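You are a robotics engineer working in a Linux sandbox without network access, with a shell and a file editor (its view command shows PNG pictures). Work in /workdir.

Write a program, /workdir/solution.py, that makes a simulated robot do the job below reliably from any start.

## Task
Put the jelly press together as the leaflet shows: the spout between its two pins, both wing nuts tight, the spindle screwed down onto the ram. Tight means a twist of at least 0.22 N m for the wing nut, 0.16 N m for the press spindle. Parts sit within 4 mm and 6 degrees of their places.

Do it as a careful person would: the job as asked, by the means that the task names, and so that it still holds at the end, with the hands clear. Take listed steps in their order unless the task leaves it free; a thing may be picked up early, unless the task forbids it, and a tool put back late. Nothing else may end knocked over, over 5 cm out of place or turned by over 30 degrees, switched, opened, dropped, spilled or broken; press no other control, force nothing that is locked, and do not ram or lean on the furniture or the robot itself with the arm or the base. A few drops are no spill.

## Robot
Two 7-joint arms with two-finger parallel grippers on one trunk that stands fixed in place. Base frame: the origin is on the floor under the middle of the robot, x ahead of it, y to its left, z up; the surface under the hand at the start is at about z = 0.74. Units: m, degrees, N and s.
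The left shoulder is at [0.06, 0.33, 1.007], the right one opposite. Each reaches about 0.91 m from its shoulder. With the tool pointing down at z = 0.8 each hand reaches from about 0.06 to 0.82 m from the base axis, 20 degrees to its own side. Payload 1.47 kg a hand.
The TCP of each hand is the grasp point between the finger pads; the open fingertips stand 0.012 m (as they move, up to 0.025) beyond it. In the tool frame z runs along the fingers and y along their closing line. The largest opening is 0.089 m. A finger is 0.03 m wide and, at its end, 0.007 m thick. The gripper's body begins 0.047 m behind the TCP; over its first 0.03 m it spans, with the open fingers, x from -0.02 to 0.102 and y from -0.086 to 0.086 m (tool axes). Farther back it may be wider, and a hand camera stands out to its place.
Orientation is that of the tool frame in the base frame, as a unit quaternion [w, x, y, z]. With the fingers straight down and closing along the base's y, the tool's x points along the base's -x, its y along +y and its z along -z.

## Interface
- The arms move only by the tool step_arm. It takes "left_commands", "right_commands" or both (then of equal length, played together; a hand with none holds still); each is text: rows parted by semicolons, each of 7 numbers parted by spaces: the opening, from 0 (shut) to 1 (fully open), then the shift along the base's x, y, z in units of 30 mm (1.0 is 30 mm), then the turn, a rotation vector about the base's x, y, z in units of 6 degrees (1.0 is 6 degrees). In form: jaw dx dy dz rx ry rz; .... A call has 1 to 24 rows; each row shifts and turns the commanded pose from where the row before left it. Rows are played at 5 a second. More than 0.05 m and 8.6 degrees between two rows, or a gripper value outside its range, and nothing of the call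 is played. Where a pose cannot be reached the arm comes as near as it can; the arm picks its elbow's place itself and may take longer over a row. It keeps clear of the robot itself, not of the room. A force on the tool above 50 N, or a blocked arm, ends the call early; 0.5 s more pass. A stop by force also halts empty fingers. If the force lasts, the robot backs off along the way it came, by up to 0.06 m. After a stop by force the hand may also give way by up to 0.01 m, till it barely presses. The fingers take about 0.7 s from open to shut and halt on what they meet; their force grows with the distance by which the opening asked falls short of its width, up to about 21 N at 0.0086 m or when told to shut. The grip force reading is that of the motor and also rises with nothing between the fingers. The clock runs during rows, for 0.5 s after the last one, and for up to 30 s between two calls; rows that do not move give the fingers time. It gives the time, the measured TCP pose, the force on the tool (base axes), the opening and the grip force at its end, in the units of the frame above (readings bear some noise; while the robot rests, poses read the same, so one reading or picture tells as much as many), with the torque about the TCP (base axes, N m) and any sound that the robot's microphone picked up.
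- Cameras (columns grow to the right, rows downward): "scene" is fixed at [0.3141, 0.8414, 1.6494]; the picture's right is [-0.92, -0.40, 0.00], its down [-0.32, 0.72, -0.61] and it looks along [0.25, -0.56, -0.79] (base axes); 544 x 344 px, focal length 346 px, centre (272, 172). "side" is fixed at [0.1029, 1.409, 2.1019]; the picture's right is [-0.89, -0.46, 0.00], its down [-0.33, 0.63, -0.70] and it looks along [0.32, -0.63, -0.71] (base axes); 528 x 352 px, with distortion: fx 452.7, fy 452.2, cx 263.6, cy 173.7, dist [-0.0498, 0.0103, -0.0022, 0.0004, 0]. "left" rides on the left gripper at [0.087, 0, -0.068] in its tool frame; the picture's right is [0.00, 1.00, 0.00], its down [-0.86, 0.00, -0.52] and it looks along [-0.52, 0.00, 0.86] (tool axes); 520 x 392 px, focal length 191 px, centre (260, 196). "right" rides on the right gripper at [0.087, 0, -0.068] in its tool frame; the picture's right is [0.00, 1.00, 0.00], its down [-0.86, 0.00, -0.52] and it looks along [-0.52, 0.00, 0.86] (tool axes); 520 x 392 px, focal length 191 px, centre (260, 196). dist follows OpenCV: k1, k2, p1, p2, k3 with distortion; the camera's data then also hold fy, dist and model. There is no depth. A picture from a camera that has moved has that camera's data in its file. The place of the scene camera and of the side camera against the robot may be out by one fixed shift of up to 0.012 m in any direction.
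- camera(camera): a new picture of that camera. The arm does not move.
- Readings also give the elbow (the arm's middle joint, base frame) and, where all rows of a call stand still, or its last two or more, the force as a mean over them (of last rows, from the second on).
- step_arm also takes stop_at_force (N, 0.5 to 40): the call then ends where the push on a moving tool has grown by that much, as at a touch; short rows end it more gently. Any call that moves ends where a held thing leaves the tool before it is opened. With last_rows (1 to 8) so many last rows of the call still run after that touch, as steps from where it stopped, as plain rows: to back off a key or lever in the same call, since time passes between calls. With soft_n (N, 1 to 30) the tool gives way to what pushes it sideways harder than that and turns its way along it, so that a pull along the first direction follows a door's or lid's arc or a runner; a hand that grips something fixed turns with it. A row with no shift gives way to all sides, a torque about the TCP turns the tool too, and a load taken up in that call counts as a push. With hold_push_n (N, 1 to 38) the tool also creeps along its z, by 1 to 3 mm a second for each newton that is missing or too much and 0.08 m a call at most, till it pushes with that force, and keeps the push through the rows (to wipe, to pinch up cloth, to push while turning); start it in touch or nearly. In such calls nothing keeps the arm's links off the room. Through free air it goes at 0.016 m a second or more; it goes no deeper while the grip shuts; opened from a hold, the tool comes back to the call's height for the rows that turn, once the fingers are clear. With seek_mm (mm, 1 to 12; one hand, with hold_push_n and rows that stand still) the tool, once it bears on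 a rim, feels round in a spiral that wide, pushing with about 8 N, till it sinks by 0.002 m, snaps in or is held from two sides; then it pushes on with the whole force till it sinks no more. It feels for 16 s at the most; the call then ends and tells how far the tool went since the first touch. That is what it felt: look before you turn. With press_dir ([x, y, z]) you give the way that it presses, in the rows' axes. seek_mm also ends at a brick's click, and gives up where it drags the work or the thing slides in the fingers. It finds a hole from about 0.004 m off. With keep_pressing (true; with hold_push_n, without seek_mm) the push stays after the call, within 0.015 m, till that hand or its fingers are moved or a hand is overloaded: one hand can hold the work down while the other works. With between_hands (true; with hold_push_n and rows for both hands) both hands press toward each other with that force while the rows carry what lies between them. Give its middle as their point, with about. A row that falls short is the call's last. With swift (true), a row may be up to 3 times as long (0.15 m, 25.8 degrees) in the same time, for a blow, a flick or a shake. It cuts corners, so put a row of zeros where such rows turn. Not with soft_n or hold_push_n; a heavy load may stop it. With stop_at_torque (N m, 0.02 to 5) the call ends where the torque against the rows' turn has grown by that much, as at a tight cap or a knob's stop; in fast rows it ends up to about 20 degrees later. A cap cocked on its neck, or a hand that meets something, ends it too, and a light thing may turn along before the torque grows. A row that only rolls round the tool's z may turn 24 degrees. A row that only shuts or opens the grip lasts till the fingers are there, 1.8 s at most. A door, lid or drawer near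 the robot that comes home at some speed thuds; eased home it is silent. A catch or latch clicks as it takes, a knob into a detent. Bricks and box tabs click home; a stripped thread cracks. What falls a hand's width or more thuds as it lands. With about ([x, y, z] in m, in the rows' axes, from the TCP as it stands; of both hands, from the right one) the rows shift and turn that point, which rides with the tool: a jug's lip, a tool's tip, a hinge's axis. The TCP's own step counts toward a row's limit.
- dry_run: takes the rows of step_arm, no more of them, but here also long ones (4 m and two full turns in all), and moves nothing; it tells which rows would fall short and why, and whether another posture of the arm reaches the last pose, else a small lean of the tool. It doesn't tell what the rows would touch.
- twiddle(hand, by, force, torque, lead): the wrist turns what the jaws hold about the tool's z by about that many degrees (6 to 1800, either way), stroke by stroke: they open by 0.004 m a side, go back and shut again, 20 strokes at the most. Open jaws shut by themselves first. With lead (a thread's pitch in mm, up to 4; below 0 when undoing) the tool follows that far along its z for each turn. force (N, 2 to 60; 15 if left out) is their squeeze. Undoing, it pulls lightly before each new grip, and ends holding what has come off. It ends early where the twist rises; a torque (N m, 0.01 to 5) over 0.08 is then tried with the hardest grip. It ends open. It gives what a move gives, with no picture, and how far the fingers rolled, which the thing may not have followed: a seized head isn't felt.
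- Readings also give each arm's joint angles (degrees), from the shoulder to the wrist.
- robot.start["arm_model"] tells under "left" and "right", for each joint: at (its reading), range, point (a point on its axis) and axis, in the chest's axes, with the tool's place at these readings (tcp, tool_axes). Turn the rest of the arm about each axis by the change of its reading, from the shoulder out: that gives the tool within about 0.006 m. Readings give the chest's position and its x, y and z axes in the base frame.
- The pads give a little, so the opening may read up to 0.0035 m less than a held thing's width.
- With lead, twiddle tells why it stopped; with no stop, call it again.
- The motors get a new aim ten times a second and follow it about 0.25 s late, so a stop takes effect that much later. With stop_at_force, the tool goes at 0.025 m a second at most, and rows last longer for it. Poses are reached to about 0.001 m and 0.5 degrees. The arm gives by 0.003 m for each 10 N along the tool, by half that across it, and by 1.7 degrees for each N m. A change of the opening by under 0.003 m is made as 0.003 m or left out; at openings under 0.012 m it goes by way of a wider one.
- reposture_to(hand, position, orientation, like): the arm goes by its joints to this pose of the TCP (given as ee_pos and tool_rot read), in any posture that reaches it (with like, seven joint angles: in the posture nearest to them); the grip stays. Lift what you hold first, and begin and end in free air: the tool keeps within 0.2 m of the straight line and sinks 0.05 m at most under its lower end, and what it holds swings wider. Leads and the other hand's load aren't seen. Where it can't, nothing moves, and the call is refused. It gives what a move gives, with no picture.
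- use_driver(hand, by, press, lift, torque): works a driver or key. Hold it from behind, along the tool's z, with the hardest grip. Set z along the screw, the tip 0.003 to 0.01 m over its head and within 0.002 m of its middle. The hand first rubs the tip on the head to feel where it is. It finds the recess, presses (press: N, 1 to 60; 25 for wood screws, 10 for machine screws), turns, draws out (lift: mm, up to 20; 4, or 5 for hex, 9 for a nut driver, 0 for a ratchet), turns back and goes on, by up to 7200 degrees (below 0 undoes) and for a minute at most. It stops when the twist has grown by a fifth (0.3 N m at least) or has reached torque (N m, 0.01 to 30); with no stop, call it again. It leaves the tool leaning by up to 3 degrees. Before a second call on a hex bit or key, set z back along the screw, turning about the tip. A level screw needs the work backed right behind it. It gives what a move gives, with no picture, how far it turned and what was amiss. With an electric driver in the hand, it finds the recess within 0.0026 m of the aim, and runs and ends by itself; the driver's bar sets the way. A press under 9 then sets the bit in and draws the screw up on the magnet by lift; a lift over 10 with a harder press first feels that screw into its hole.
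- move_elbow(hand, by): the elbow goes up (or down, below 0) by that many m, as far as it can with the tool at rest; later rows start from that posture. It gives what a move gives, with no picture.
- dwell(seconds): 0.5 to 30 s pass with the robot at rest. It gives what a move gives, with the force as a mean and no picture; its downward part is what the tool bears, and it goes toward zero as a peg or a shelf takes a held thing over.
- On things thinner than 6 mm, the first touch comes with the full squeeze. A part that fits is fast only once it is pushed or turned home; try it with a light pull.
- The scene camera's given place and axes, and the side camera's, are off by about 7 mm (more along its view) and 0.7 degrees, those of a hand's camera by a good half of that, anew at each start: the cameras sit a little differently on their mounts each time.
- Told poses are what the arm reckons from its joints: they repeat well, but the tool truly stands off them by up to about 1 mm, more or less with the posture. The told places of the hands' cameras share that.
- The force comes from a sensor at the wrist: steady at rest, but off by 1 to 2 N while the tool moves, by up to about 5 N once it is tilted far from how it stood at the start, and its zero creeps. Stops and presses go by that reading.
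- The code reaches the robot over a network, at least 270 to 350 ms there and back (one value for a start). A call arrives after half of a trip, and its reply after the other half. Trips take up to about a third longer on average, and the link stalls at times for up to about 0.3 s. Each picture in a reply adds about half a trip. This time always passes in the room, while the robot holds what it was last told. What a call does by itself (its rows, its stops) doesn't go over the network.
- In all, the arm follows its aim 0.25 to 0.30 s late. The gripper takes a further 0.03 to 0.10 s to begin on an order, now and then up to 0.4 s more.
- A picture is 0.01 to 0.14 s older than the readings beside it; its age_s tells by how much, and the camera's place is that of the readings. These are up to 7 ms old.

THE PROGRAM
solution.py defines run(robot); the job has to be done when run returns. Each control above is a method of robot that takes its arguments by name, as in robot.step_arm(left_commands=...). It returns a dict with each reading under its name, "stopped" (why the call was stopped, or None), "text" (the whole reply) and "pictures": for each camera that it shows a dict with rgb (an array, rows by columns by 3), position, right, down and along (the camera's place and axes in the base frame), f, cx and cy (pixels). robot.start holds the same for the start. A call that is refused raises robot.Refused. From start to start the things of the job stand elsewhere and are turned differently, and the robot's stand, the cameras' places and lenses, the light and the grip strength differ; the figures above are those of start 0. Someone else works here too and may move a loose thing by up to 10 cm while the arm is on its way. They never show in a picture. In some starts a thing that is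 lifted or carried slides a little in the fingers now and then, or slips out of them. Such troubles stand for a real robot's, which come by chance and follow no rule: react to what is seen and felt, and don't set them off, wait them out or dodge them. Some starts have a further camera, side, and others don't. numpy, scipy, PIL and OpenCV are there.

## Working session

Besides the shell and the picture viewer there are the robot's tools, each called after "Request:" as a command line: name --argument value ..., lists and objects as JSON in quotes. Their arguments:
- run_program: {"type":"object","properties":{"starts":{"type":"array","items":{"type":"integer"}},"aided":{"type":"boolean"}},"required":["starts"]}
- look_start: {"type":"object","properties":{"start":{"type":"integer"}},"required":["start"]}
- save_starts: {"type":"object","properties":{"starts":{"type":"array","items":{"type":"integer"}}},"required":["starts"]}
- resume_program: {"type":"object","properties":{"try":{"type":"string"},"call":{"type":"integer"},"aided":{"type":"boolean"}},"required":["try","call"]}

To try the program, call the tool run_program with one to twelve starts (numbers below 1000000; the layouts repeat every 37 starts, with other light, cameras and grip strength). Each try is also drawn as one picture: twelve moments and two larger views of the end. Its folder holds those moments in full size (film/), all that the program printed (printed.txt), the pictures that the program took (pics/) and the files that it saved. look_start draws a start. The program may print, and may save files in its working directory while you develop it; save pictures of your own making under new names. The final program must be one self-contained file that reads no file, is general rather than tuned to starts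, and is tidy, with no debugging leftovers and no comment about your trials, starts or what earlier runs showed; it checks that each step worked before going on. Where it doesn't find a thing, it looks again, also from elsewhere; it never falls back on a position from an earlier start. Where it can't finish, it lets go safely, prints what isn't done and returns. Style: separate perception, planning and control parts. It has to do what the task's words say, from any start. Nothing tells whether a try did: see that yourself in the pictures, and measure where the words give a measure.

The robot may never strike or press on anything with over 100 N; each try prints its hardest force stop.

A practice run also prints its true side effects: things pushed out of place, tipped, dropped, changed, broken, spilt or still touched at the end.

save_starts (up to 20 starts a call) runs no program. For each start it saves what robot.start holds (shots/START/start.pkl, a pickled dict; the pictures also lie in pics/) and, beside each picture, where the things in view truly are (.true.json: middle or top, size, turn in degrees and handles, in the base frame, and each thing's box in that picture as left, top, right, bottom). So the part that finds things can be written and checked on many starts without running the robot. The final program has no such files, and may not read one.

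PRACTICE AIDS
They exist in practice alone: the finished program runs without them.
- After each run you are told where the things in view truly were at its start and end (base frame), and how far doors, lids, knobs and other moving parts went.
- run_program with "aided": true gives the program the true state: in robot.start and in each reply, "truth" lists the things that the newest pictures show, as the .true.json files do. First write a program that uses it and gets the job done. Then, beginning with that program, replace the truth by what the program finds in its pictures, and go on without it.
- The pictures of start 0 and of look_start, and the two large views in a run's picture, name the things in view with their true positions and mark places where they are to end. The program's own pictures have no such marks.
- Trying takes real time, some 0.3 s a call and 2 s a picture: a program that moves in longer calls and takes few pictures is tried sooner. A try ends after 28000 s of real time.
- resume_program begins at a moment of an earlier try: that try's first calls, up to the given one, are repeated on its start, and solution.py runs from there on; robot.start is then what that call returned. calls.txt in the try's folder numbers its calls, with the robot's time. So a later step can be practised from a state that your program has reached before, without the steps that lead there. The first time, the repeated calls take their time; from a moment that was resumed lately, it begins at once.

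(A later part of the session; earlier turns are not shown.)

```bash
cd /workdir && wc -l src/*.py && cat build.sh devtail.py && cat src/a_geometry.py src/b_parts.py
```

```text
   232 src/a_geometry.py
   165 src/b_parts.py
   351 src/c_fit.py
    74 src/d_map.py
   327 src/e_search.py
   166 src/e_world.py
   191 src/f_route.py
   316 src/g_grips.py
    65 src/g_views.py
   123 src/h_arm.py
   295 src/i_hands.py
   176 src/j_job.py
  2481 total
#!/bin/bash
# build.sh [run call] ; EXP=file adds an experiment
cd /workdir; cat src/*.py devtail.py > solution.py
if [ -n "$1" ]; then echo "RESUME=('$1',$2)" >> solution.py; else echo "RESUME=None" >> solution.py; fi
[ -n "$EXP" ] && cat $EXP >> solution.py
python -m pyflakes solution.py 2>/dev/null | grep -v "redefinition\|imported but" | head; python -m py_compile solution.py


import os, pickle, time
np.set_printoptions(precision=3, suppress=True, linewidth=200)
_log = open("log.txt", "w"); _calls = [0]; _t0 = time.process_time()
def note(*a):
    _log.write("[%d %.0fs] " % (_calls[0], time.process_time() - _t0) + " ".join("%.3f" % x if isinstance(x, float) else str(x) for x in a).replace("np.float64", "").replace("array", "") + "\n"); _log.flush()

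class Spy:
    def __init__(self, robot, start=None): self._r = robot; self.start = start or robot.start; self.Refused = robot.Refused
    def __getattr__(self, n):
        f = getattr(self._r, n)
        def g(**k):
            flush(); _calls[0] += 1
            try: r = f(**k)
            except Exception as e:
                note("   !", n, repr(e)[:300]); _calls[0] -= 1; raise
            if n != "camera":
                h = k.get("hand") or ("left" if "left_commands" in k else "right")
                o = {a: b for a, b in k.items() if "commands" not in a and a != "hand"}
                rows = np.array([x.split() for x in k.get(h + "_commands", "0 0 0 0 0 0 0").split(";")], float)
                extra = [l for l in r["text"].split("\n") if "sound" in l.lower() or n != "step_arm" and ":" not in l]
                note("   .", h[0], n if n != "step_arm" else "%dx%s" % (len(rows), (rows.sum(0)[1:] * [30, 30, 30, 6, 6, 6]).round(1)), o or "", "p", (np.array(r[h + "_ee_pos"]) * 1e3).round(1), "F", r[h + "_contact_force"], "T", r[h + "_ft_torque"], "w%.1f g%.0f" % (r[h + "_grip_width"] * 1e3, r[h + "_grasp_force"]), r["stopped"] or "", extra or "")
                self.last = {a: b for a, b in r.items() if a != "pictures"}; self.last_call = _calls[0]
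            if n == "camera": self.truth = r.get("truth")
            return r
        return g

def checkpoint(job, label):
    spy = job.arms["left"].robot
    st = dict(start={**{k: v for k, v in spy.start.items() if k != "pictures"}, **spy.last}, outline=job.world.outline, parked=set(job.parked),
              things=[(t.kind, t.pose, t.fitted, t.shape.solids if t.kind == "clutter" else None) for t in job.world.things],
              arms={h: (a.lens.error, a.jaw) for h, a in job.arms.items()}, bias={h: a.bias for h, a in job.arms.items()},
              held={h: (job.world.things.index(a.held), a.load.pose) for h, a in job.arms.items() if a.held})
    pickle.dump(st, open("ck_%d.pkl" % _calls[0], "wb")); note("CHECKPOINT", label)

def restore(robot, run, call):
    st = pickle.load(open("/workdir/runs/%s/ck_%d.pkl" % (run, call), "rb")); _calls[0] = call
    spy = Spy(robot, st["start"]); spy.last = st["start"]
    job = Job(spy); job.world.outline = st["outline"]; job.parked = st["parked"]
    for k, p, f, s in st["things"]:
        t = Thing(k, p, Shape(s, 6 * MM) if s else None); t.fitted = f; job.world.things.append(t)
    for h, (e, j) in st["arms"].items(): job.arms[h].lens.error, job.arms[h].jaw = e, j
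    for h, b in st.get("bias", {}).items(): job.arms[h].bias = b; job.arms[h].read(st["start"])
    for h, (i, p) in st.get("held", {}).items(): a = job.arms[h]; a.held = job.world.things[i]; a.load = Load(a.held.shape, p)
    return job

_look = Arm.look
_pending = []
def flush():
    for n, d, w in _pending:
        d["after"] = [(t.kind, t.pose) for t in w.things if t.kind != "clutter"]; pickle.dump(d, open("v_%d.pkl" % n, "wb"))
    _pending.clear()
def look(self):
    v = _look(self); w = self.dev_world
    tr = getattr(self.robot, "truth", None)
    if tr and self.held:
        t = self.held; tr = tr["things"] if isinstance(tr, dict) else tr
        c = [x for x in tr if t.kind in x["name"].split()[-1]]
        if c:
            x = min(c, key=lambda x: norm(np.array(x["centre"]) - t.middle))
            note("      truth-belief(tool axes)", t.kind, ((np.array(x["centre"]) - t.middle) @ self.tool[:3, :3] / MM).round(1), "tilt", x["tilt"], round(tilt_of(t.pose) / DEG, 1))
    _pending.append((_calls[0], dict(hand=self.hand, opening=self.opening, lens=self.lens.error, told=v.told, focal=v.focal, centre=v.centre, png=cv2.imencode('.png', (v.rgb[..., ::-1] * 255).round().astype(np.uint8))[1],
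                     things=[(t.kind, t.pose) for t in w.things if t.kind != "clutter"]), w))
    return v
Arm.look = look
_init = Job.__init__
def init(self, robot):
    _init(self, robot)
    for a in self.arms.values(): a.dev_world = self.world
Job.__init__ = init
def resumed(job):
    job.begin = lambda start: None
    print("undone:", job.work(None))
_run = run
def run(robot):
    try:
        import warnings; warnings.simplefilter("ignore")
        if "experiment" in globals(): return experiment(robot)
        if RESUME: return resumed(restore(robot, *RESUME))
        _run(Spy(robot))
    finally: flush()
"""Assemble the jelly press in the order of its leaflet.

The file has five parts: geometry (poses and part models), perception (finding the parts in
pictures), planning (reach, clearance, choice of grips), control (arm motions and touches) and
the job itself. Lengths are in metres and angles in radians unless a name says otherwise.
"""
import contextlib
import copy
import heapq
import itertools
from collections import namedtuple
from functools import cached_property, lru_cache

import cv2
import numpy as np
from scipy import ndimage, sparse
from scipy.linalg import block_diag
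from scipy.spatial import ConvexHull, cKDTree

# =============================================================================================
# Geometry
# =============================================================================================

MM = 0.001
DEG = np.pi / 180
TABLE = 0.74
X, Y, Z = np.eye(3)
HANDS = ("left", "right")


def norm(v):
    return np.linalg.norm(v, axis=-1)


def unit(v):
    v = np.asarray(v, float)
    return v / np.maximum(norm(v), 1e-12)[..., None]


def wrap(angle, period=2 * np.pi):
    return (angle + period / 2) % period - period / 2


def heading(angle):
    return np.array([np.cos(angle), np.sin(angle), 0.0])


def azimuth(v):
    return np.arctan2(v[1], v[0])


def turn(vector):
    """The pose that turns by a rotation vector."""
    pose = np.eye(4)
    pose[:3, :3] = cv2.Rodrigues(np.asarray(vector, float))[0]
    return pose


def turn_vector(pose):
    r = pose[:3, :3]
    axis = np.array([r[2, 1] - r[1, 2], r[0, 2] - r[2, 0], r[1, 0] - r[0, 1]]) / 2
    sine, cosine = norm(axis), (np.trace(r) - 1) / 2
    if sine < 1e-3 and cosine < 0:
        return cv2.Rodrigues(np.ascontiguousarray(r))[0].ravel()
    return axis * (np.arctan2(sine, cosine) / sine if sine > 1e-9 else 1.0)


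def shift(x=0.0, y=0.0, z=0.0):
    pose = np.eye(4)
    pose[:3, 3] = x, y, z
    return pose


def place(x, y, z, yaw=0.0):
    return shift(x, y, z) @ turn(Z * yaw)


def inverse(pose):
    out = np.eye(4)
    out[:3, :3] = pose[:3, :3].T
    out[:3, 3] = -pose[:3, :3].T @ pose[:3, 3]
    return out


def carry(pose, points):
    return np.asarray(points) @ pose[:3, :3].T + pose[:3, 3]


def origin(pose):
    return pose[:3, 3]


def yaw_of(pose):
    return azimuth(pose[:3, 0])


def tilt_of(pose):
    return np.arccos(np.clip(pose[2, 2], -1, 1))


def turned_about(point, vector):
    """The motion that turns by a rotation vector about a point."""
    return shift(*point) @ turn(vector) @ shift(*-np.asarray(point))


def apart(first, second):
    """The distance and the angle between two poses."""
    return norm(origin(first) - origin(second)), norm(turn_vector(inverse(first) @ second))


def raised(pose, height):
    return shift(z=height) @ pose


def polygon(apothem, sides, first_side=0.0):
    angles = first_side + (np.arange(sides) - 0.5) * 2 * np.pi / sides
    return apothem / np.cos(np.pi / sides) * np.c_[np.cos(angles), np.sin(angles)]


def circle(radius, count=16):
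    return radius * np.array([heading(2 * np.pi * k / count) for k in range(count)])


def prism(outline, low, high):
    """Corners of an upright prism; this and the next three helpers take millimetres."""
    return MM * np.array([(x, y, z) for z in (low, high) for x, y in outline], float)


def box(xs, ys, zs):
    return MM * np.array(list(itertools.product(xs, ys, zs)), float)


def lathe(*profile, sides=24, at=(0, 0)):
    """Corners of a round body given as (radius, height) pairs."""
    rim = polygon(2 / (1 + 1 / np.cos(np.pi / sides)), sides)
    return MM * np.array([(*(r * p + at), z) for r, z in profile for p in rim])


def wall(inner, outer, low, high):
    """The convex pieces of a wall between two closed outlines."""
    return [prism([inner[i - 1], inner[i], outer[i], outer[i - 1]], low, high)
            for i in range(len(inner))]


def repeated(solids, count):
    return [carry(turn(Z * 2 * np.pi * i / count), s) for i in range(count) for s in solids]


Edges = namedtuple("Edges", "points along first second sharp")
Faces = namedtuple("Faces", "points normals")


class Shape:
    """A rigid body made of convex solids, with points sampled on its edges and faces."""

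    def __init__(self, solids, spacing=4 * MM):
        self.solids, self.spacing = solids, spacing
        self.corners = np.vstack(solids)
        self.low, self.high = self.corners.min(0), self.corners.max(0)
        self.middle = (self.low + self.high) / 2
        self.radius = norm(self.corners - self.middle).max()
        self.hulls = [ConvexHull(s) for s in solids]
        planes = [np.unique(h.equations.round(6), axis=0) for h in self.hulls]
        self.planes = np.vstack(planes)
        self.first_plane = np.cumsum([0] + [len(p) for p in planes[:-1]])

    @cached_property
    def edges(self):
        rows = []
        for hull in self.hulls:
            for i, neighbours in enumerate(hull.neighbors):
                for j in neighbours[neighbours > i]:
                    first, second = hull.equations[[i, j], :3]
                    if first @ second > 0.9995:
                        continue
                    a, b = hull.points[np.intersect1d(hull.simplices[i], hull.simplices[j])]
                    count = max(1, round(norm(b - a) / self.spacing))
                    rows += [(a + (b - a) * (k + 0.5) / count, unit(b - a), first, second)
                             for k in range(count)]
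        points, along, first, second = np.array(rows).transpose(1, 0, 2)
        around = [np.cos(a) * unit(first + second) + np.sin(a) * unit(first - second)
                  for a in np.linspace(0.1, 6.4, 12, endpoint=False)]
        buried = sum(self.distance(points + 0.3 * MM * way) < 0 for way in around)
        own = sum((np.sum(way * first, 1) < 0) & (np.sum(way * second, 1) < 0) for way in around)
        real = (buried <= own) | (buried < 5) | ((buried > 7) & (buried < 11))
        sharp = np.sum(first * second, 1) < 0.78
        return Edges(*(column[real] for column in (points, along, first, second, sharp)))

    @cached_property
    def faces(self):
        corners = np.vstack([h.points[h.simplices] for h in self.hulls])
        normals = np.vstack([h.equations[:, :3] for h in self.hulls])
        area = norm(np.cross(corners[:, 1] - corners[:, 0], corners[:, 2] - corners[:, 0])) / 2
        count = int(area.sum() / (1.25 * self.spacing) ** 2) + 1
        face = np.searchsorted(np.cumsum(area), (np.arange(count) + 0.5) * area.sum() / count)
        chance = np.random.default_rng(0)
        points = np.einsum("ni,nij->nj", chance.dirichlet(np.ones(3), count), corners[face])
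        outer = chance.permutation(
            np.flatnonzero(self.distance(points + 0.3 * MM * normals[face]) > 0))
        return Faces(points[outer], normals[face][outer])

    @cached_property
    def cloud(self):
        return np.vstack([self.faces.points, self.edges.points, self.corners])

    def distance(self, points):
        """A lower bound of each point's distance from the body; negative inside it."""
        heights = points @ self.planes[:, :3].T + self.planes[:, 3]
        return np.maximum.reduceat(heights, self.first_plane, axis=1).min(1)

    def gap(self, points, enough):
        """The least distance of any of the points, or enough if all are farther."""
        near = points[np.all((points > self.low - enough) & (points < self.high + enough), 1)]
        return min(enough, self.distance(near).min()) if len(near) else enough

    def entry(self, starts, ends, grow=-0.3 * MM):
        """The share of each way, from start to end, after which it enters the body; else 1."""
        planes = self.planes.astype(np.float32)
        start = (starts @ planes[:, :3].T + planes[:, 3] - grow).astype(np.float32)
        rate = (ends - starts).astype(np.float32) @ planes[:, :3].T
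        crossing = -start / np.where(np.abs(rate) < 1e-9, 1e-9, rate)
        enter = np.maximum.reduceat(np.where(rate <= -1e-9, crossing, 0), self.first_plane, axis=1)
        leave = np.minimum.reduceat(np.where(rate > -1e-9, crossing, 1), self.first_plane, axis=1)
        return np.where(np.maximum(enter, 0) < np.minimum(leave, 1), enter, 1).min(1).clip(0)

    def outline(self, eye):
        """Indices of the edge points that show as lines from the eye."""
        edges = self.edges
        sight = eye - edges.points
        first, second = (np.sum(n * sight, 1) > 0 for n in (edges.first, edges.second))
        index = np.flatnonzero((first != second) | (first & edges.sharp))
        return index[self.entry(eye, edges.points[index]) == 1]


# Part models. Each has its origin in the middle of its foot, and z up as it is assembled.

POST = 112 * MM           # from the stand's middle to each post, along its x
PLATE = 32 * MM           # height of the stand's plate
POST_TOP = 160 * MM       # height of the shoulders that bear the yoke
STUD_TOP = 190 * MM
SOCKET = 56 * MM          # from the ring's middle to each socket's middle
NINTH = 40 * DEG


def bored(inner, outer, low, high, at=(0, 0), sides=12):
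    return wall(polygon(inner, sides) + at, polygon(outer, sides) + at, low, high)


def stand_solids():
    ear = [(x, y * side) for x, y in ((90, 24), (122, 24), (132, 20), (136, 10))
           for side in (1, -1)]
    half = [prism(ear, 20, 32), lathe((7.5, 32), (7.5, 160), at=(112, 0), sides=16),
            lathe((4, 160), (4, 185), (3, 190), at=(112, 0), sides=12)]
    half += [lathe((3, 32), (3, 38.5), (1.2, 43), at=at, sides=10)
             for at in ((24.2, -95.4), (62.5, 74))]
    return [lathe((104, 20), (104, 32), sides=40)] + half + [s * (-1, 1, 1) for s in half]


def pan_solids():
    def arc(radius):
        gap = np.arcsin(15.7 / radius)
        return radius * np.array([heading(a)[:2] for a in np.linspace(gap, 2 * np.pi - gap, 35)])

    spout = [np.vstack([box((86.6, 92), ys, (4, 19.6)), box((122,), ys, (4, 8))])
             for ys in ((15.7, 18.8), (-15.7, -18.8))]
    floor = [prism(arc(92.1), 0, 4), box((80, 122), (-18.8, 18.8), (0, 4))]
    boss = np.vstack([prism(polygon(43.3, 9), 4, 9), prism(polygon(40.3, 9), 12, 12)])
    return wall(arc(88), arc(92.1), 4, 19.4)[1:] + spout + floor + [boss]


def ring_solids():
    slope = np.tan(NINTH / 2)

    def band(inner, outer, height):
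        return prism([(r, r * slope * side) for r in (inner, outer) for side in (1, -1)], 0, height)

    webs = [prism([(r, side * y) for r in (49.8, 62.2) for y in (15.75, r * slope)], 4, 18)
            for side in (1, -1)]
    return repeated([band(44, 49.8, 18), band(49.8, 62.2, 4), band(62.2, 68, 18)] + webs, 9)


def stave_solids():
    return [box((-15.3, 15.3), (-5.9, 5.9), (0, 77.3)),
            np.vstack([box((-13.5, 13.5), (-3, 3), (77.3, 93)),
                       box((-11.8, 11.8), (-1.3, 1.3), (95.4,))])]


def yoke_solids():
    def edge(*xs):
        return [(x, np.interp(x, (20, 128), (17.4, 10.7))) for x in xs]

    def across(*xs):
        return prism([(x, y * side) for x, y in edge(*xs) for side in (1, -1)], 0, 16)

    half = [across(8, 20, 106), across(118, 127.5), box((-8, 8), (8, 17.4), (0, 16))]
    half += [prism([(x, y * side) for x, w in edge(106, 118) for y in (6, w)], 0, 16)
             for side in (1, -1)]
    return repeated(half + bored(4.9, 8.6, 0, 16, (112, 0)), 2) + bored(6, 13.3, 0, 22, sides=16)


def nut_solids():
    rings = ((3.7, 0), (3.7, 12.2), (9, 0), (7.2, 12.2))
    hub = [MM * np.array([(*polygon(r, 12)[j], z) for r, z in rings for j in (i - 1, i)])
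           for i in range(12)]
    wing = [(r, y, z) for r, z in ((6.4, 2.2), (20.6, 9.2), (22.5, 20.8), (14.2, 22.2), (6, 11))
            for y in (-1.7, 1.7)]
    return hub + repeated([MM * np.array(wing)], 2)


def spindle_solids():
    lobe = [(0, 0), (18.3, -10.6), (25.9, -3.1), (25.9, 3.1), (18.3, 10.6)]
    return [lathe((5.8, 0), (5.8, 60), sides=12)] + repeated([prism(lobe, 60, 74.6)], 6)


def rack_solids():
    xs = (-70, -57, -43, -7, 7, 43, 57, 70)
    ys = (-75, -62.6, -29.4, -16.6, 16.6, 29.4, 62.6, 75)
    bars = [box(xs[i:i + 2], (-75, 75), (0, 22)) for i in (0, 2, 4, 6)]
    webs = [box(xs[i:i + 2], ys[j:j + 2], (0, 22)) for i in (1, 3, 5) for j in (0, 2, 4, 6)]
    return bars + webs + [box((-69, 69), (-74, 74), (0, 8))]


def board_solids():
    block = [box((70, 88.5), (-25, 25), (8, 35)), box((101.5, 120), (-25, 25), (8, 35)),
             box((88.5, 101.5), (6.5, 25), (8, 35)), box((88.5, 101.5), (-25, -6.5), (8, 35)),
             box((88.5, 101.5), (-6.5, 6.5), (8, 11))]
    return block + [box((-125, 125), (-35.8, 35.8), (0, 8)), box((-4.7, 59.7), (-3.7, 3.7), (8, 16))]


SHAPES = {
    "stand": Shape(stand_solids()),
    "pan": Shape(pan_solids()),
    "ring": Shape(ring_solids(), 3 * MM),
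    "stave": Shape(stave_solids(), 2.5 * MM),
    "hoop": Shape(wall(polygon(60, 9), polygon(64.3, 9), 0, 15.8), 3 * MM),
    "ram": Shape([lathe((47.5, 0), (47.5, 15.2), sides=32), lathe((15.6, 15.2), (15.6, 95.8))]),
    "yoke": Shape(yoke_solids(), 3 * MM),
    "washer": Shape(bored(4, 10.9, 0, 3.6, sides=16), 1.5 * MM),
    "nut": Shape(nut_solids(), 1.5 * MM),
    "spindle": Shape(spindle_solids(), 2.5 * MM),
    "rack": Shape(rack_solids()),
    "board": Shape(board_solids()),
}

# The gripper, in the tool frame.

WIDEST = 0.089
DOWN = np.diag([-1.0, 1.0, -1.0, 1.0])


def finger_length(opening):
    """How far the fingertips stand beyond the TCP."""
    return np.sqrt(0.055 ** 2 - (opening / 2 - 0.009) ** 2) - 0.0299


@lru_cache(maxsize=None)
def gripper_shape(millimetres):
    pad, tip = millimetres / 2, finger_length(millimetres * MM) / MM
    finger = [box((-15, 15), (pad, pad + 7), (tip - 8, tip)),
              box((-15, 15), (pad, pad + 12.5), (tip - 46, tip - 7)),
              MM * np.array([(x, pad + y, tip - z) for x in (-14, 14) for y, z in
                             ((4, 40), (13, 40), (26, 52), (42, 60), (42, 70), (4, 66))]),
              MM * np.array([(x, y, z) for x in (-14, 14) for y, z in
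                             ((pad + 3, tip - 46), (12, -76), (50, -85), (pad + 42, tip - 68))])]
    body = [np.vstack([box((-22, 27), (-52, 52), (-46,)), box((-26, 32), (-54, 54), (-66,))]),
            np.vstack([box((-26, 32), (-54, 54), (-66,)), box((-38, 38), (-54, 54), (-150,))]),
            lathe((41, -250), (41, -150), sides=12), box((-59, -30), (-17, 17), (-124, -79)),
            box((72, 110), (-16, 16), (-101, -63)),
            np.vstack([box((30, 40), (-9, 9), (-135, -105)), box((80,), (-9, 9), (-100, -75))])]
    return Shape(finger + [s * (1, -1, 1) for s in finger] + body)


def gripper(opening):
    return gripper_shape(round(opening / MM))


def open_fingertips():
    """The ends of the open fingers, as closely as they show in a picture."""
    pad, tip = WIDEST / 2 / MM + 0.3, finger_length(WIDEST) / MM
    finger = np.vstack([box((-14.7, 14.7), (pad, pad + thickness), (tip - back,))
                        for back, thickness in ((1.3, 7), (40, 9.2))])
    return Shape([finger, finger * (1, -1, 1)], 2 * MM)


def tool_pose(point, yaw, lean=np.zeros(3)):
    """A tool that points down with its camera facing yaw, then leans by a rotation vector."""
    return shift(*point) @ turn(lean) @ turn(Z * yaw) @ DOWN


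def yaw_and_lean(tool):
    axis = np.cross(-Z, tool[:3, 2])
    lean = unit(axis) * np.arctan2(norm(axis), -tool[2, 2])
    return azimuth(-(turn(-lean) @ tool)[:3, 0]), lean


def lean_of(tools):
    return np.arccos(np.clip(-tools[..., 2, 2], -1, 1))
```

```bash
cd /workdir && cat src/j_job.py
```

```text
# =============================================================================================
# The job
# =============================================================================================

ORDER = ("stand", "pan", "ring", "stave", "hoop", "ram", "yoke", "washer", "nut", "spindle")
PATIENCE = 14             # moves and setbacks allowed for getting one part in


class Job(Hands):
    """Works through the leaflet, part by part."""

    def work(self, start):
        """Do the job, and tell what is left undone."""
        try:
            self.begin(start)
            self.assemble()
        except Trouble as trouble:
            print("Stopped:", trouble)
            note("TROUBLE", trouble)
        self.clear_away()
        return self.undone()

    def undone(self):
        return [kind for kind in ORDER if len(self.world.fitted(kind)) < KINDS[kind].count]

    def begin(self, start):
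        views = [View(start["pictures"][hand], arm.lens, arm.opening)
                 for hand, arm in self.arms.items()]
        for arm in self.arms.values():
            arm.move(raised(arm.tool, max(SURVEY_HEIGHT - arm.tool[2, 3], 0)))
        self.world.chart(self.survey(views), [arm.lens for arm in self.arms.values()])

    def assemble(self):
        tries, most, doubted = 0, 0, []
        while self.undone() or doubted:
            count = sum(thing.fitted for thing in self.world.things)
            tries, most = (tries + 1) * (count <= most), max(count, most)
            checkpoint(self, self.undone()[:1])
            if tries > PATIENCE:
                raise Trouble("the next part can't be got into its place")
            try:
                self.recover(doubted)
                for kind in self.undone()[:1]:
                    self.advance(kind)
            except Setback as setback:
                print("Setback:", setback)
                note("LOST", setback)
                doubted += setback.things

    def clear_away(self):
        for arm in self.arms.values():
            self.put_back(arm)
        for arm in self.arms.values():
            with contextlib.suppress(Setback):
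                self.park(arm)

    def advance(self, kind):
        """Make one move that brings a part of a kind into its place, or nearer to it."""
        if not self.world.loose(kind) and not self.seek(kind):
            raise Trouble(f"the {kind} is not to be found")
        for thing in self.world.loose(kind):
            seat = seat_under(self.world, thing)
            if seat:
                return self.make_fast(thing, seat)
        plan = self.plan(kind)
        if not plan:
            raise Setback(f"there is no way to move the {kind}", *self.world.loose(kind))
        return self.transfer(*plan)

    def transfer(self, take, seat):
        """Move a part, and see how it has come to rest."""
        thing, tumbled = take.thing, lying(take.thing)
        arm = self.take(take)
        self.put(arm, seat)
        if seat.twist:
            thing.pose = place(*origin(thing.pose)[:2], seat.pose[2, 3], yaw_of(thing.pose))
        elif seat.base:
            thing.pose, view = seat.pose, arm.look()
            confirmed = self.world.confirm(thing, view, LOOSE * 0.2)
            if thing.kind == "ram":
                self.world.confirm(*self.world.every("stand"), view)
            note("SEATED", thing.kind, confirmed, carry(inverse(seat.pose), origin(thing.pose)) / MM, turn_vector(inverse(seat.pose) @ thing.pose) / DEG)
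            if not (confirmed and seat_under(self.world, thing)):
                raise Setback(f"the {thing.kind} does not look seated", thing)
        else:
            note("RELAY to", origin(seat.pose), tilt_of(seat.pose) / DEG)
            thing.pose = set_down(thing)
            if tumbled:
                self.seek(thing.kind, thing)

    def make_fast(self, thing, seat):
        """Finish a part that sits in its seat."""
        x, y, z = origin(thing.pose)
        thing.pose = place(x, y, z if seat.twist else seat.pose[2, 3], yaw_of(thing.pose))
        if seat.twist:
            self.tighten(thing, seat)
        elif thing.kind in ("stave", "washer"):
            thing.pose = seat.pose
        thing.fitted = True

    def plan(self, kind):
        """The next move for a part of a kind; or None."""
        loose, goal = self.world.loose(kind), origin(self.planner.next_seat(kind)[0].pose)
        chains = sorted(self.chains.values(), key=lambda chain: norm(chain.shoulder - goal))
        for most_lean in np.radians([58] if kind == "spindle" else [3, 22]):
            plan = self.choose(self.planner.direct(loose, most_lean))
            for chain, thing in itertools.product(chains, loose):
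                plan = plan or self.plan_relay(thing, most_lean, chain)
            if plan:
                return plan
        return next(filter(None, (self.choose(self.planner.detours(t)) for t in loose)), None)

    def plan_relay(self, thing, most_lean, chain):
        """A move to a place on the table from which the part is sure to go on; or None."""
        pose, shunned = thing.pose, []
        for _ in range(4):
            plan = self.choose(self.planner.relays(thing, most_lean, chain, shunned))
            if not plan:
                return None
            thing.pose = set_down(thing.moved(plan[1].pose))
            onward, thing.pose = self.choose(self.planner.direct([thing], most_lean)), pose
            if onward:
                return plan
            shunned.append(plan[1].pose)
        return None

    def recover(self, doubted):
        """Free the hands, and work off a list of things whose places are in doubt."""
        for arm in self.arms.values():
            doubted.insert(0, arm.held)
            self.put_back(arm)
        while doubted:
            thing = doubted.pop(0)
            if thing in self.world.things:
                if not thing.fitted:
                    thing.pose = raised(thing.pose, -max(hovering(thing, self.world.things), 0))
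                self.seek(thing.kind, thing)

    def seek(self, kind, doubted=None):
        """Look for a part that is missing or in doubt; tell whether it was found."""
        doubted = [doubted] if doubted else []
        known = len(self.world.every(kind)) - len(doubted)
        points = [thing.middle for thing in doubted] or self.world.homes(kind)
        for views, region, kinds in self.lookouts(kind, points):
            self.world.take_stock(views, region, kinds, doubted)
            if len(self.world.every(kind)) > known:
                return True
        return False

    def lookouts(self, kind, points):
        """Pictures, their region and the kinds that they may show: near points, then all over."""
        def close_up(point):
            stops = views_round(self.chains, self.planner.room(), point, 0.09, 4)
            return self.tour(stops), grown(point[:2], 0.14), [kind]

        def overviews():
            for x, y, _ in points:
                stops = views_round(self.chains, self.planner.room(), (x, y, TABLE), 0.24, 3)
                yield self.tour(stops), grown((x, y), 0.22)
            views = self.tour((hand, parking(chain)) for hand, chain in self.chains.items())
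            yield self.survey(views), grown(self.world.outline, 0.02)

        if kind in SMALL:
            yield from map(close_up, points)
        for views, region in overviews():
            yield views, region, []
            if kind in SMALL:
                glimpses = search(kind, views, self.world.known(kind), region, 3)
                yield from (close_up(thing.middle) for thing, _ in glimpses[:4])


def run(robot):
    undone = Job(robot).work(robot.start)
    print("Not done: " + ", ".join(undone) if undone else "The press is put together.")
```

```bash
cd /workdir && cat src/i_hands.py
```

```text
# =============================================================================================
# Control: looking, taking and putting
# =============================================================================================


# Offsets to try when a part doesn't go in, in units of its clearance.
FEELERS = [np.zeros(2)] + [radius * heading(angle * DEG)[:2] for radius, angles in (
    (1, (90, 270, 0, 180)), (1.5, (45, 135, 225, 315)), (2, (0, 180, 90, 270)),
    (2.5, (30, 150, 210, 330)), (3, (0, 180, 90, 270, 60, 120, 240, 300))) for angle in angles]


class Hands:
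    """Both arms, at work among the things of a world."""

    def __init__(self, robot):
        self.world = World()
        self.arms = {hand: Arm(robot, hand) for hand in HANDS}
        self.chains = {hand: arm.chain for hand, arm in self.arms.items()}
        self.planner = Planner(self.world, self.chains)
        self.parked = set()

    def room(self, arm, *without):
        return self.planner.room(arm.held, *without, balls=arm.chain.balls(arm.joints)[:7])

    def route(self, arm, goal):
        return find_route(arm.chain, arm.joints, arm.tool, goal, self.room(arm),
                          max(arm.opening, arm.jaw), arm.load)

    def go(self, arm, goal, stay_above=False):
        route = self.route(arm, goal)
        if route is None:
            raise Setback(f"the {arm.hand} hand finds no clear way")
        arm.travel(route.across + route.down * (not stay_above))

    def relax(self, arm):
        """Undo the roll that the upper arm has gathered, with the hand high and empty."""
        if abs(arm.joints[2]) > 35 * DEG and not arm.held:
            self.go(arm, arm.chain.pulled_in(raised(arm.tool, max(SURVEY_HEIGHT - arm.tool[2, 3], 0))))
            joints = arm.chain.elbow_up(arm.tool)
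            if joints is not None:
                arm.reposture(joints)
                note("relaxed", arm.hand, np.degrees(arm.joints).round())

    def park(self, arm):
        if arm.hand not in self.parked:
            self.relax(arm)
            self.go(arm, parking(arm.chain))
            self.relax(arm)
            self.parked.add(arm.hand)

    def use(self, hand):
        """One arm, with the other out of its way."""
        for other in self.arms.values():
            if other.hand != hand:
                self.park(other)
        self.parked.discard(hand)
        return self.arms[hand]

    def tour(self, stops):
        """Pictures from some hands and poses, in a handy order."""
        def detour(stop):
            hand, tool = stop
            return 9 * (hand in self.parked) + np.dot(apart(self.arms[hand].tool, tool), (1, 0.2))

        views, stops = [], list(stops)
        while stops:
            hand, tool = stops.pop(np.argmin([detour(stop) for stop in stops]))
            arm = self.use(hand)
            self.relax(arm)
            arm.jaw = arm.jaw if arm.held else WIDEST
            route = self.route(arm, tool)
            if route:
                arm.travel(route.across + route.down)
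                views.append(arm.look())
        return views

    def survey(self, views):
        """Pictures that, with the given ones, show all of the table that is within reach."""
        for count in (6, 9):
            outline = self.world.outline = table_outline(views)
            if outline is None:
                raise Trouble("the table is not in sight")
            cells = grid(outline.min(0), outline.max(0), 0.04)
            near = np.min([norm(cells - chain.shoulder) for chain in self.chains.values()], 0) < 0.97
            cells = cells[near & (depth_inside(outline, cells) > 0)]
            views = views + self.tour(next_views(self.chains, views, cells, outline, count, 0.012))
        self.world.outline = table_outline(views)
        return views

    def look(self, arm):
        """A picture, against which the pose of a held part is checked."""
        view = arm.look()
        if arm.held:
            self.world.check_in_hand(arm.held, view)
            arm.hold(arm.held)
        return view

    def choose(self, transfers):
        """The first of some transfers for which the arm finds its way; or None."""
        for arm in self.arms.values():
            self.relax(arm)
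        for take, seat in itertools.islice(transfers, 12):
            arm, tool = self.arms[take.hand], take.thing.pose @ take.grip.closing
            load = Load(take.thing.shape, inverse(take.grip.pose))
            room = self.room(arm, take.thing)
            there = find_route(arm.chain, arm.joints, arm.tool, tool, room, take.opening)
            goal = raised(seat.pose, seat.entry + 4 * MM) @ take.grip.pose
            if there and find_route(arm.chain, there.joints, tool, goal, room, take.grip.width, load):
                return take, seat
            note("no route for", take.hand, take.thing.kind, "there" if not there else "on", origin(tool), yaw_and_lean(tool)[0] / DEG, lean_of(tool) / DEG)
        return None

    def take(self, take):
        """Pick a thing up and lift it clear of what it rested on."""
        arm, thing, grip = self.use(take.hand), take.thing, take.grip
        note("TAKE", take.hand, thing.kind, thing.middle, "tilt", round(tilt_of(thing.pose) / DEG), "lean", round(lean_of(thing.pose @ grip.closing) / DEG), "width", grip.width, "opening", take.opening)
        arm.jaw = take.opening
        above = thing.cloud[:, 2].max() + 0.012 - lowest(thing.pose @ grip.closing, take.opening)
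        for stay_above in (True, False):
            goal = arm.chain.pulled_in(raised(thing.pose @ grip.closing, above))
            self.go(arm, goal, stay_above)
            if not self.world.confirm(thing, self.look(arm), FLAT if lying(thing) else freedom(thing)):
                raise Setback(f"the {thing.kind} is not where it was", thing)
        goal, arm.source = thing.pose @ grip.closing, thing.pose
        arm.move(arm.chain.pulled_in(raised(goal, above - 0.004)))
        shallow = thing.cloud[:, 2].max() - lowest(goal, grip.width) < 4 * MM
        if (not arm.move(raised(goal, -3 * MM * shallow), 0.005, stop_at_force=3 if shallow else 6)
                or apart(arm.tool, goal)[0] < 2.5 * MM):
            arm.set_jaw(0)
            if max(0.55 * grip.width - 3 * MM, 0.8 * MM) < arm.opening < grip.width + 2.5 * MM:
                centring = carry(inverse(arm.tool), origin(goal))[1]
                thing.pose = goal @ shift(y=-centring) @ inverse(grip.pose)
                arm.hold(thing)
                if not arm.move(arm.chain.pulled_in(raised(arm.tool, 0.03)), 0.005, stop_at_force=8):
                    self.look(arm)
                    return arm
                arm.move(goal, 0.005, stop_at_force=20)
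                arm.hold(None)
            arm.set_jaw(take.opening)
        arm.move(arm.chain.pulled_in(raised(arm.tool, above)), 0.008)
        raise Setback(f"the {thing.kind} was not gripped well", thing)

    def aim(self, arm, seat, height):
        """The tool's pose at which its load stands at a height over a seat."""
        return raised(seat.pose, height) @ inverse(arm.load.pose)

    def sight(self, arm, seat):
        """Fit the load and the seat's base to one picture; the yoke hides too much of its base."""
        view, kind = self.look(arm), arm.held.kind
        if seat.base and kind == "washer":
            self.world.sight_stud(origin(seat.pose), view)
        elif seat.base and kind != "yoke" and not self.world.confirm(seat.base, view):
            raise Setback(f"the {seat.base.kind} is not where it was", seat.base)
        note("   off", carry(inverse(seat.pose), origin(arm.held.pose)) / MM, turn_vector(inverse(seat.pose) @ arm.held.pose) / DEG)

    def hover(self, arm, seat):
        """Bring the load to just over the place where it may first touch its seat."""
        self.go(arm, self.aim(arm, seat, seat.entry + 8 * MM), stay_above=True)
        self.sight(arm, seat)
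        for height in (20 * MM, 4 * MM):
            for _ in range(3):
                goal = self.aim(arm, seat, seat.entry + height)
                rise = max(arm.tool[2, 3] - goal[2, 3], 0)
                arm.move(arm.chain.pulled_in(raised(goal, rise)))
                if not arm.move(arm.chain.pulled_in(goal), 0.005, stop_at_force=4):
                    break
                arm.nudge(Z * 15 * MM)
                self.sight(arm, seat)
            else:
                raise Setback(f"something is in the way of the {arm.held.kind}", seat.base)
            self.sight(arm, seat)
        arm.move(self.aim(arm, seat, seat.entry + 4 * MM), stop_at_force=4)

    def put(self, arm, seat):
        """Bring the load onto a seat and let it go."""
        self.hover(arm, seat)
        if not (self.start_thread if seat.twist else self.feel_in)(arm, seat):
            raise Setback(f"the {arm.held.kind} does not go in", seat.base)
        if seat.base and arm.held.kind == "hoop":
            self.tip_down(arm, seat)
        self.let_go(arm)

    def tip_down(self, arm, seat):
        """Tip a load that is held by its rim till the far side rests on the seat."""
        middle = origin(arm.held.pose)
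        across = (middle - carry(arm.tool, 0.02 * Z)) * (1, 1, 0)
        angle = (middle[2] - seat.pose[2, 3]) / (2 * norm(across))
        arm.move(turned_about(middle - across, np.cross(Z, unit(across)) * angle) @ arm.tool)

    def feel_in(self, arm, seat):
        """Lower the load, feeling for the way in with light touches; tell whether it went in."""
        def height():
            return arm.held.pose[2, 3] - seat.pose[2, 3] - seat.release

        over = self.aim(arm, seat, seat.entry + 3 * MM)
        beyond = 0 if seat.base and seat.release else seat.release + 4 * MM
        for offset in FEELERS:
            if any(offset):
                arm.nudge(Z * 2.5 * MM)
                arm.move(raised(over, arm.tool[2, 3] - over[2, 3]) @ shift(*offset * 0.7 * MM))
            arm.nudge(-Z * (height() + beyond), 0.0015, stop_at_force=4)
            note("LEFT", height() / MM)
            if seat.entry == seat.release or height() < (seat.entry - seat.release) / 2:
                return True
        return False

    def start_thread(self, arm, seat):
        """Set the load on its thread and turn it; tell whether it then stands a light pull."""
        down = (-Z).tolist()
        for _ in range(3):
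            arm.nudge(-Z * 14 * MM, 0.001, stop_at_force=3)
            note("LEFT", (arm.held.pose[2, 3] - seat.pose[2, 3]) / MM)
            if arm.held.pose[2, 3] > seat.pose[2, 3]:
                arm.rows([STILL] * 3, hold_push_n=6, seek_mm=4, press_dir=down)
            arm.nudge(np.r_[0, 0, 0, -Z * seat.twist], hold_push_n=4, press_dir=down,
                      about=(origin(arm.held.pose) - origin(arm.tool)).tolist())
            height = arm.tool[2, 3]
            arm.nudge(Z * 6 * MM, 0.001, stop_at_force=7)
            if arm.tool[2, 3] < height + 1.5 * MM:
                return True
            self.hover(arm, seat)
        return False

    def tighten(self, thing, seat):
        """Turn a threaded part, stroke by stroke, till it is home and takes its twist."""
        thread, tight = THREADS[thing.kind], False

        def stance(chain, wrist):
            point = carry(thing.pose, thread.height * Z)
            return driving_pose(chain, point, azimuth(point - chain.shoulder) + np.pi + wrist)

        def left():
            return thing.pose[2, 3] - seat.pose[2, 3] + thread.travel

        arm = self.use(min(HANDS, key=lambda hand: norm(thing.middle - self.chains[hand].shoulder)))
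        wrist = yaw_of(thing.pose) - azimuth(thing.middle - arm.chain.shoulder)
        period = 2 * np.pi / KINDS[thing.kind].symmetry
        wrist = thread.stroke / 2 - (thread.stroke / 2 - wrist + 25 * DEG) % period + 25 * DEG
        if stance(arm.chain, wrist) is None:
            raise Trouble(f"the {thing.kind} is out of reach")
        self.relax(arm)
        arm.jaw = thread.back
        self.go(arm, raised(stance(arm.chain, wrist), 0.022))
        while left() > -2 * thread.pitch:
            if arm.move(stance(arm.chain, wrist), 0.005, stop_at_force=8):
                break
            arm.set_jaw(thread.drive)
            tight = self.stroke(arm, -thread.stroke / 2, thread.twist)
            turned = wrist - arm.chain.wrist_angle(arm.tool) - thread.play
            thing.pose = thing.pose @ place(0, 0, -thread.pitch * turned / (2 * np.pi), -turned)
            arm.set_jaw(thread.back)
            if tight or turned < 30 * DEG:
                break
            wrist = thread.stroke / 2
            arm.roll(-thread.stroke)
        arm.move(arm.chain.pulled_in(raised(arm.tool, 0.035)), 0.008)
        note("TIGHT", thing.kind, tight, left() / MM)
        if not tight or left() > 0.3 * thread.travel:
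            raise Setback(f"the {thing.kind} is not tight", thing)

    def stroke(self, arm, end, twist):
        """Roll on to a wrist angle, slowly once it gets stiff; tell whether the twist is held."""
        def left():
            return arm.chain.wrist_angle(arm.tool) - end

        if not arm.roll(left(), 12 * DEG, stop_at_torque=0.12) and arm.torque[2] < twist:
            return False
        for _ in range(int(left() / (4 * DEG)) + 1):
            arm.roll(4 * DEG, 2 * DEG)
            note("twist", arm.torque[2], arm.opening / MM, arm.chain.wrist_angle(arm.tool) / DEG)
            if all(arm.torque[2] > twist and not arm.rows([STILL]) for _ in range(3)):
                return True
        return False

    def put_back(self, arm):
        """Put a load back where it came from, or else down on what is under it."""
        if not arm.held and arm.jaw < arm.opening - 3 * MM:
            arm.set_jaw(arm.opening + 9 * MM)
        with contextlib.suppress(Setback):
            if arm.held:
                self.put(arm, Seat(None, arm.source, 25 * MM))
        with contextlib.suppress(Setback):
            if arm.held:
                depth = lowest(arm.tool, arm.opening, arm.load) - TABLE + 4 * MM
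                arm.nudge(-Z * depth, 0.005, stop_at_force=4)
                self.let_go(arm)

    def let_go(self, arm):
        thing = arm.held
        arm.hold(None)
        arm.set_jaw(max(arm.opening + 9 * MM, 0.013))
        above = thing.cloud[:, 2].max() + 0.01 - lowest(arm.tool, arm.opening)
        arm.move(arm.chain.pulled_in(raised(arm.tool, max(above, 0.01))), 0.008)
```

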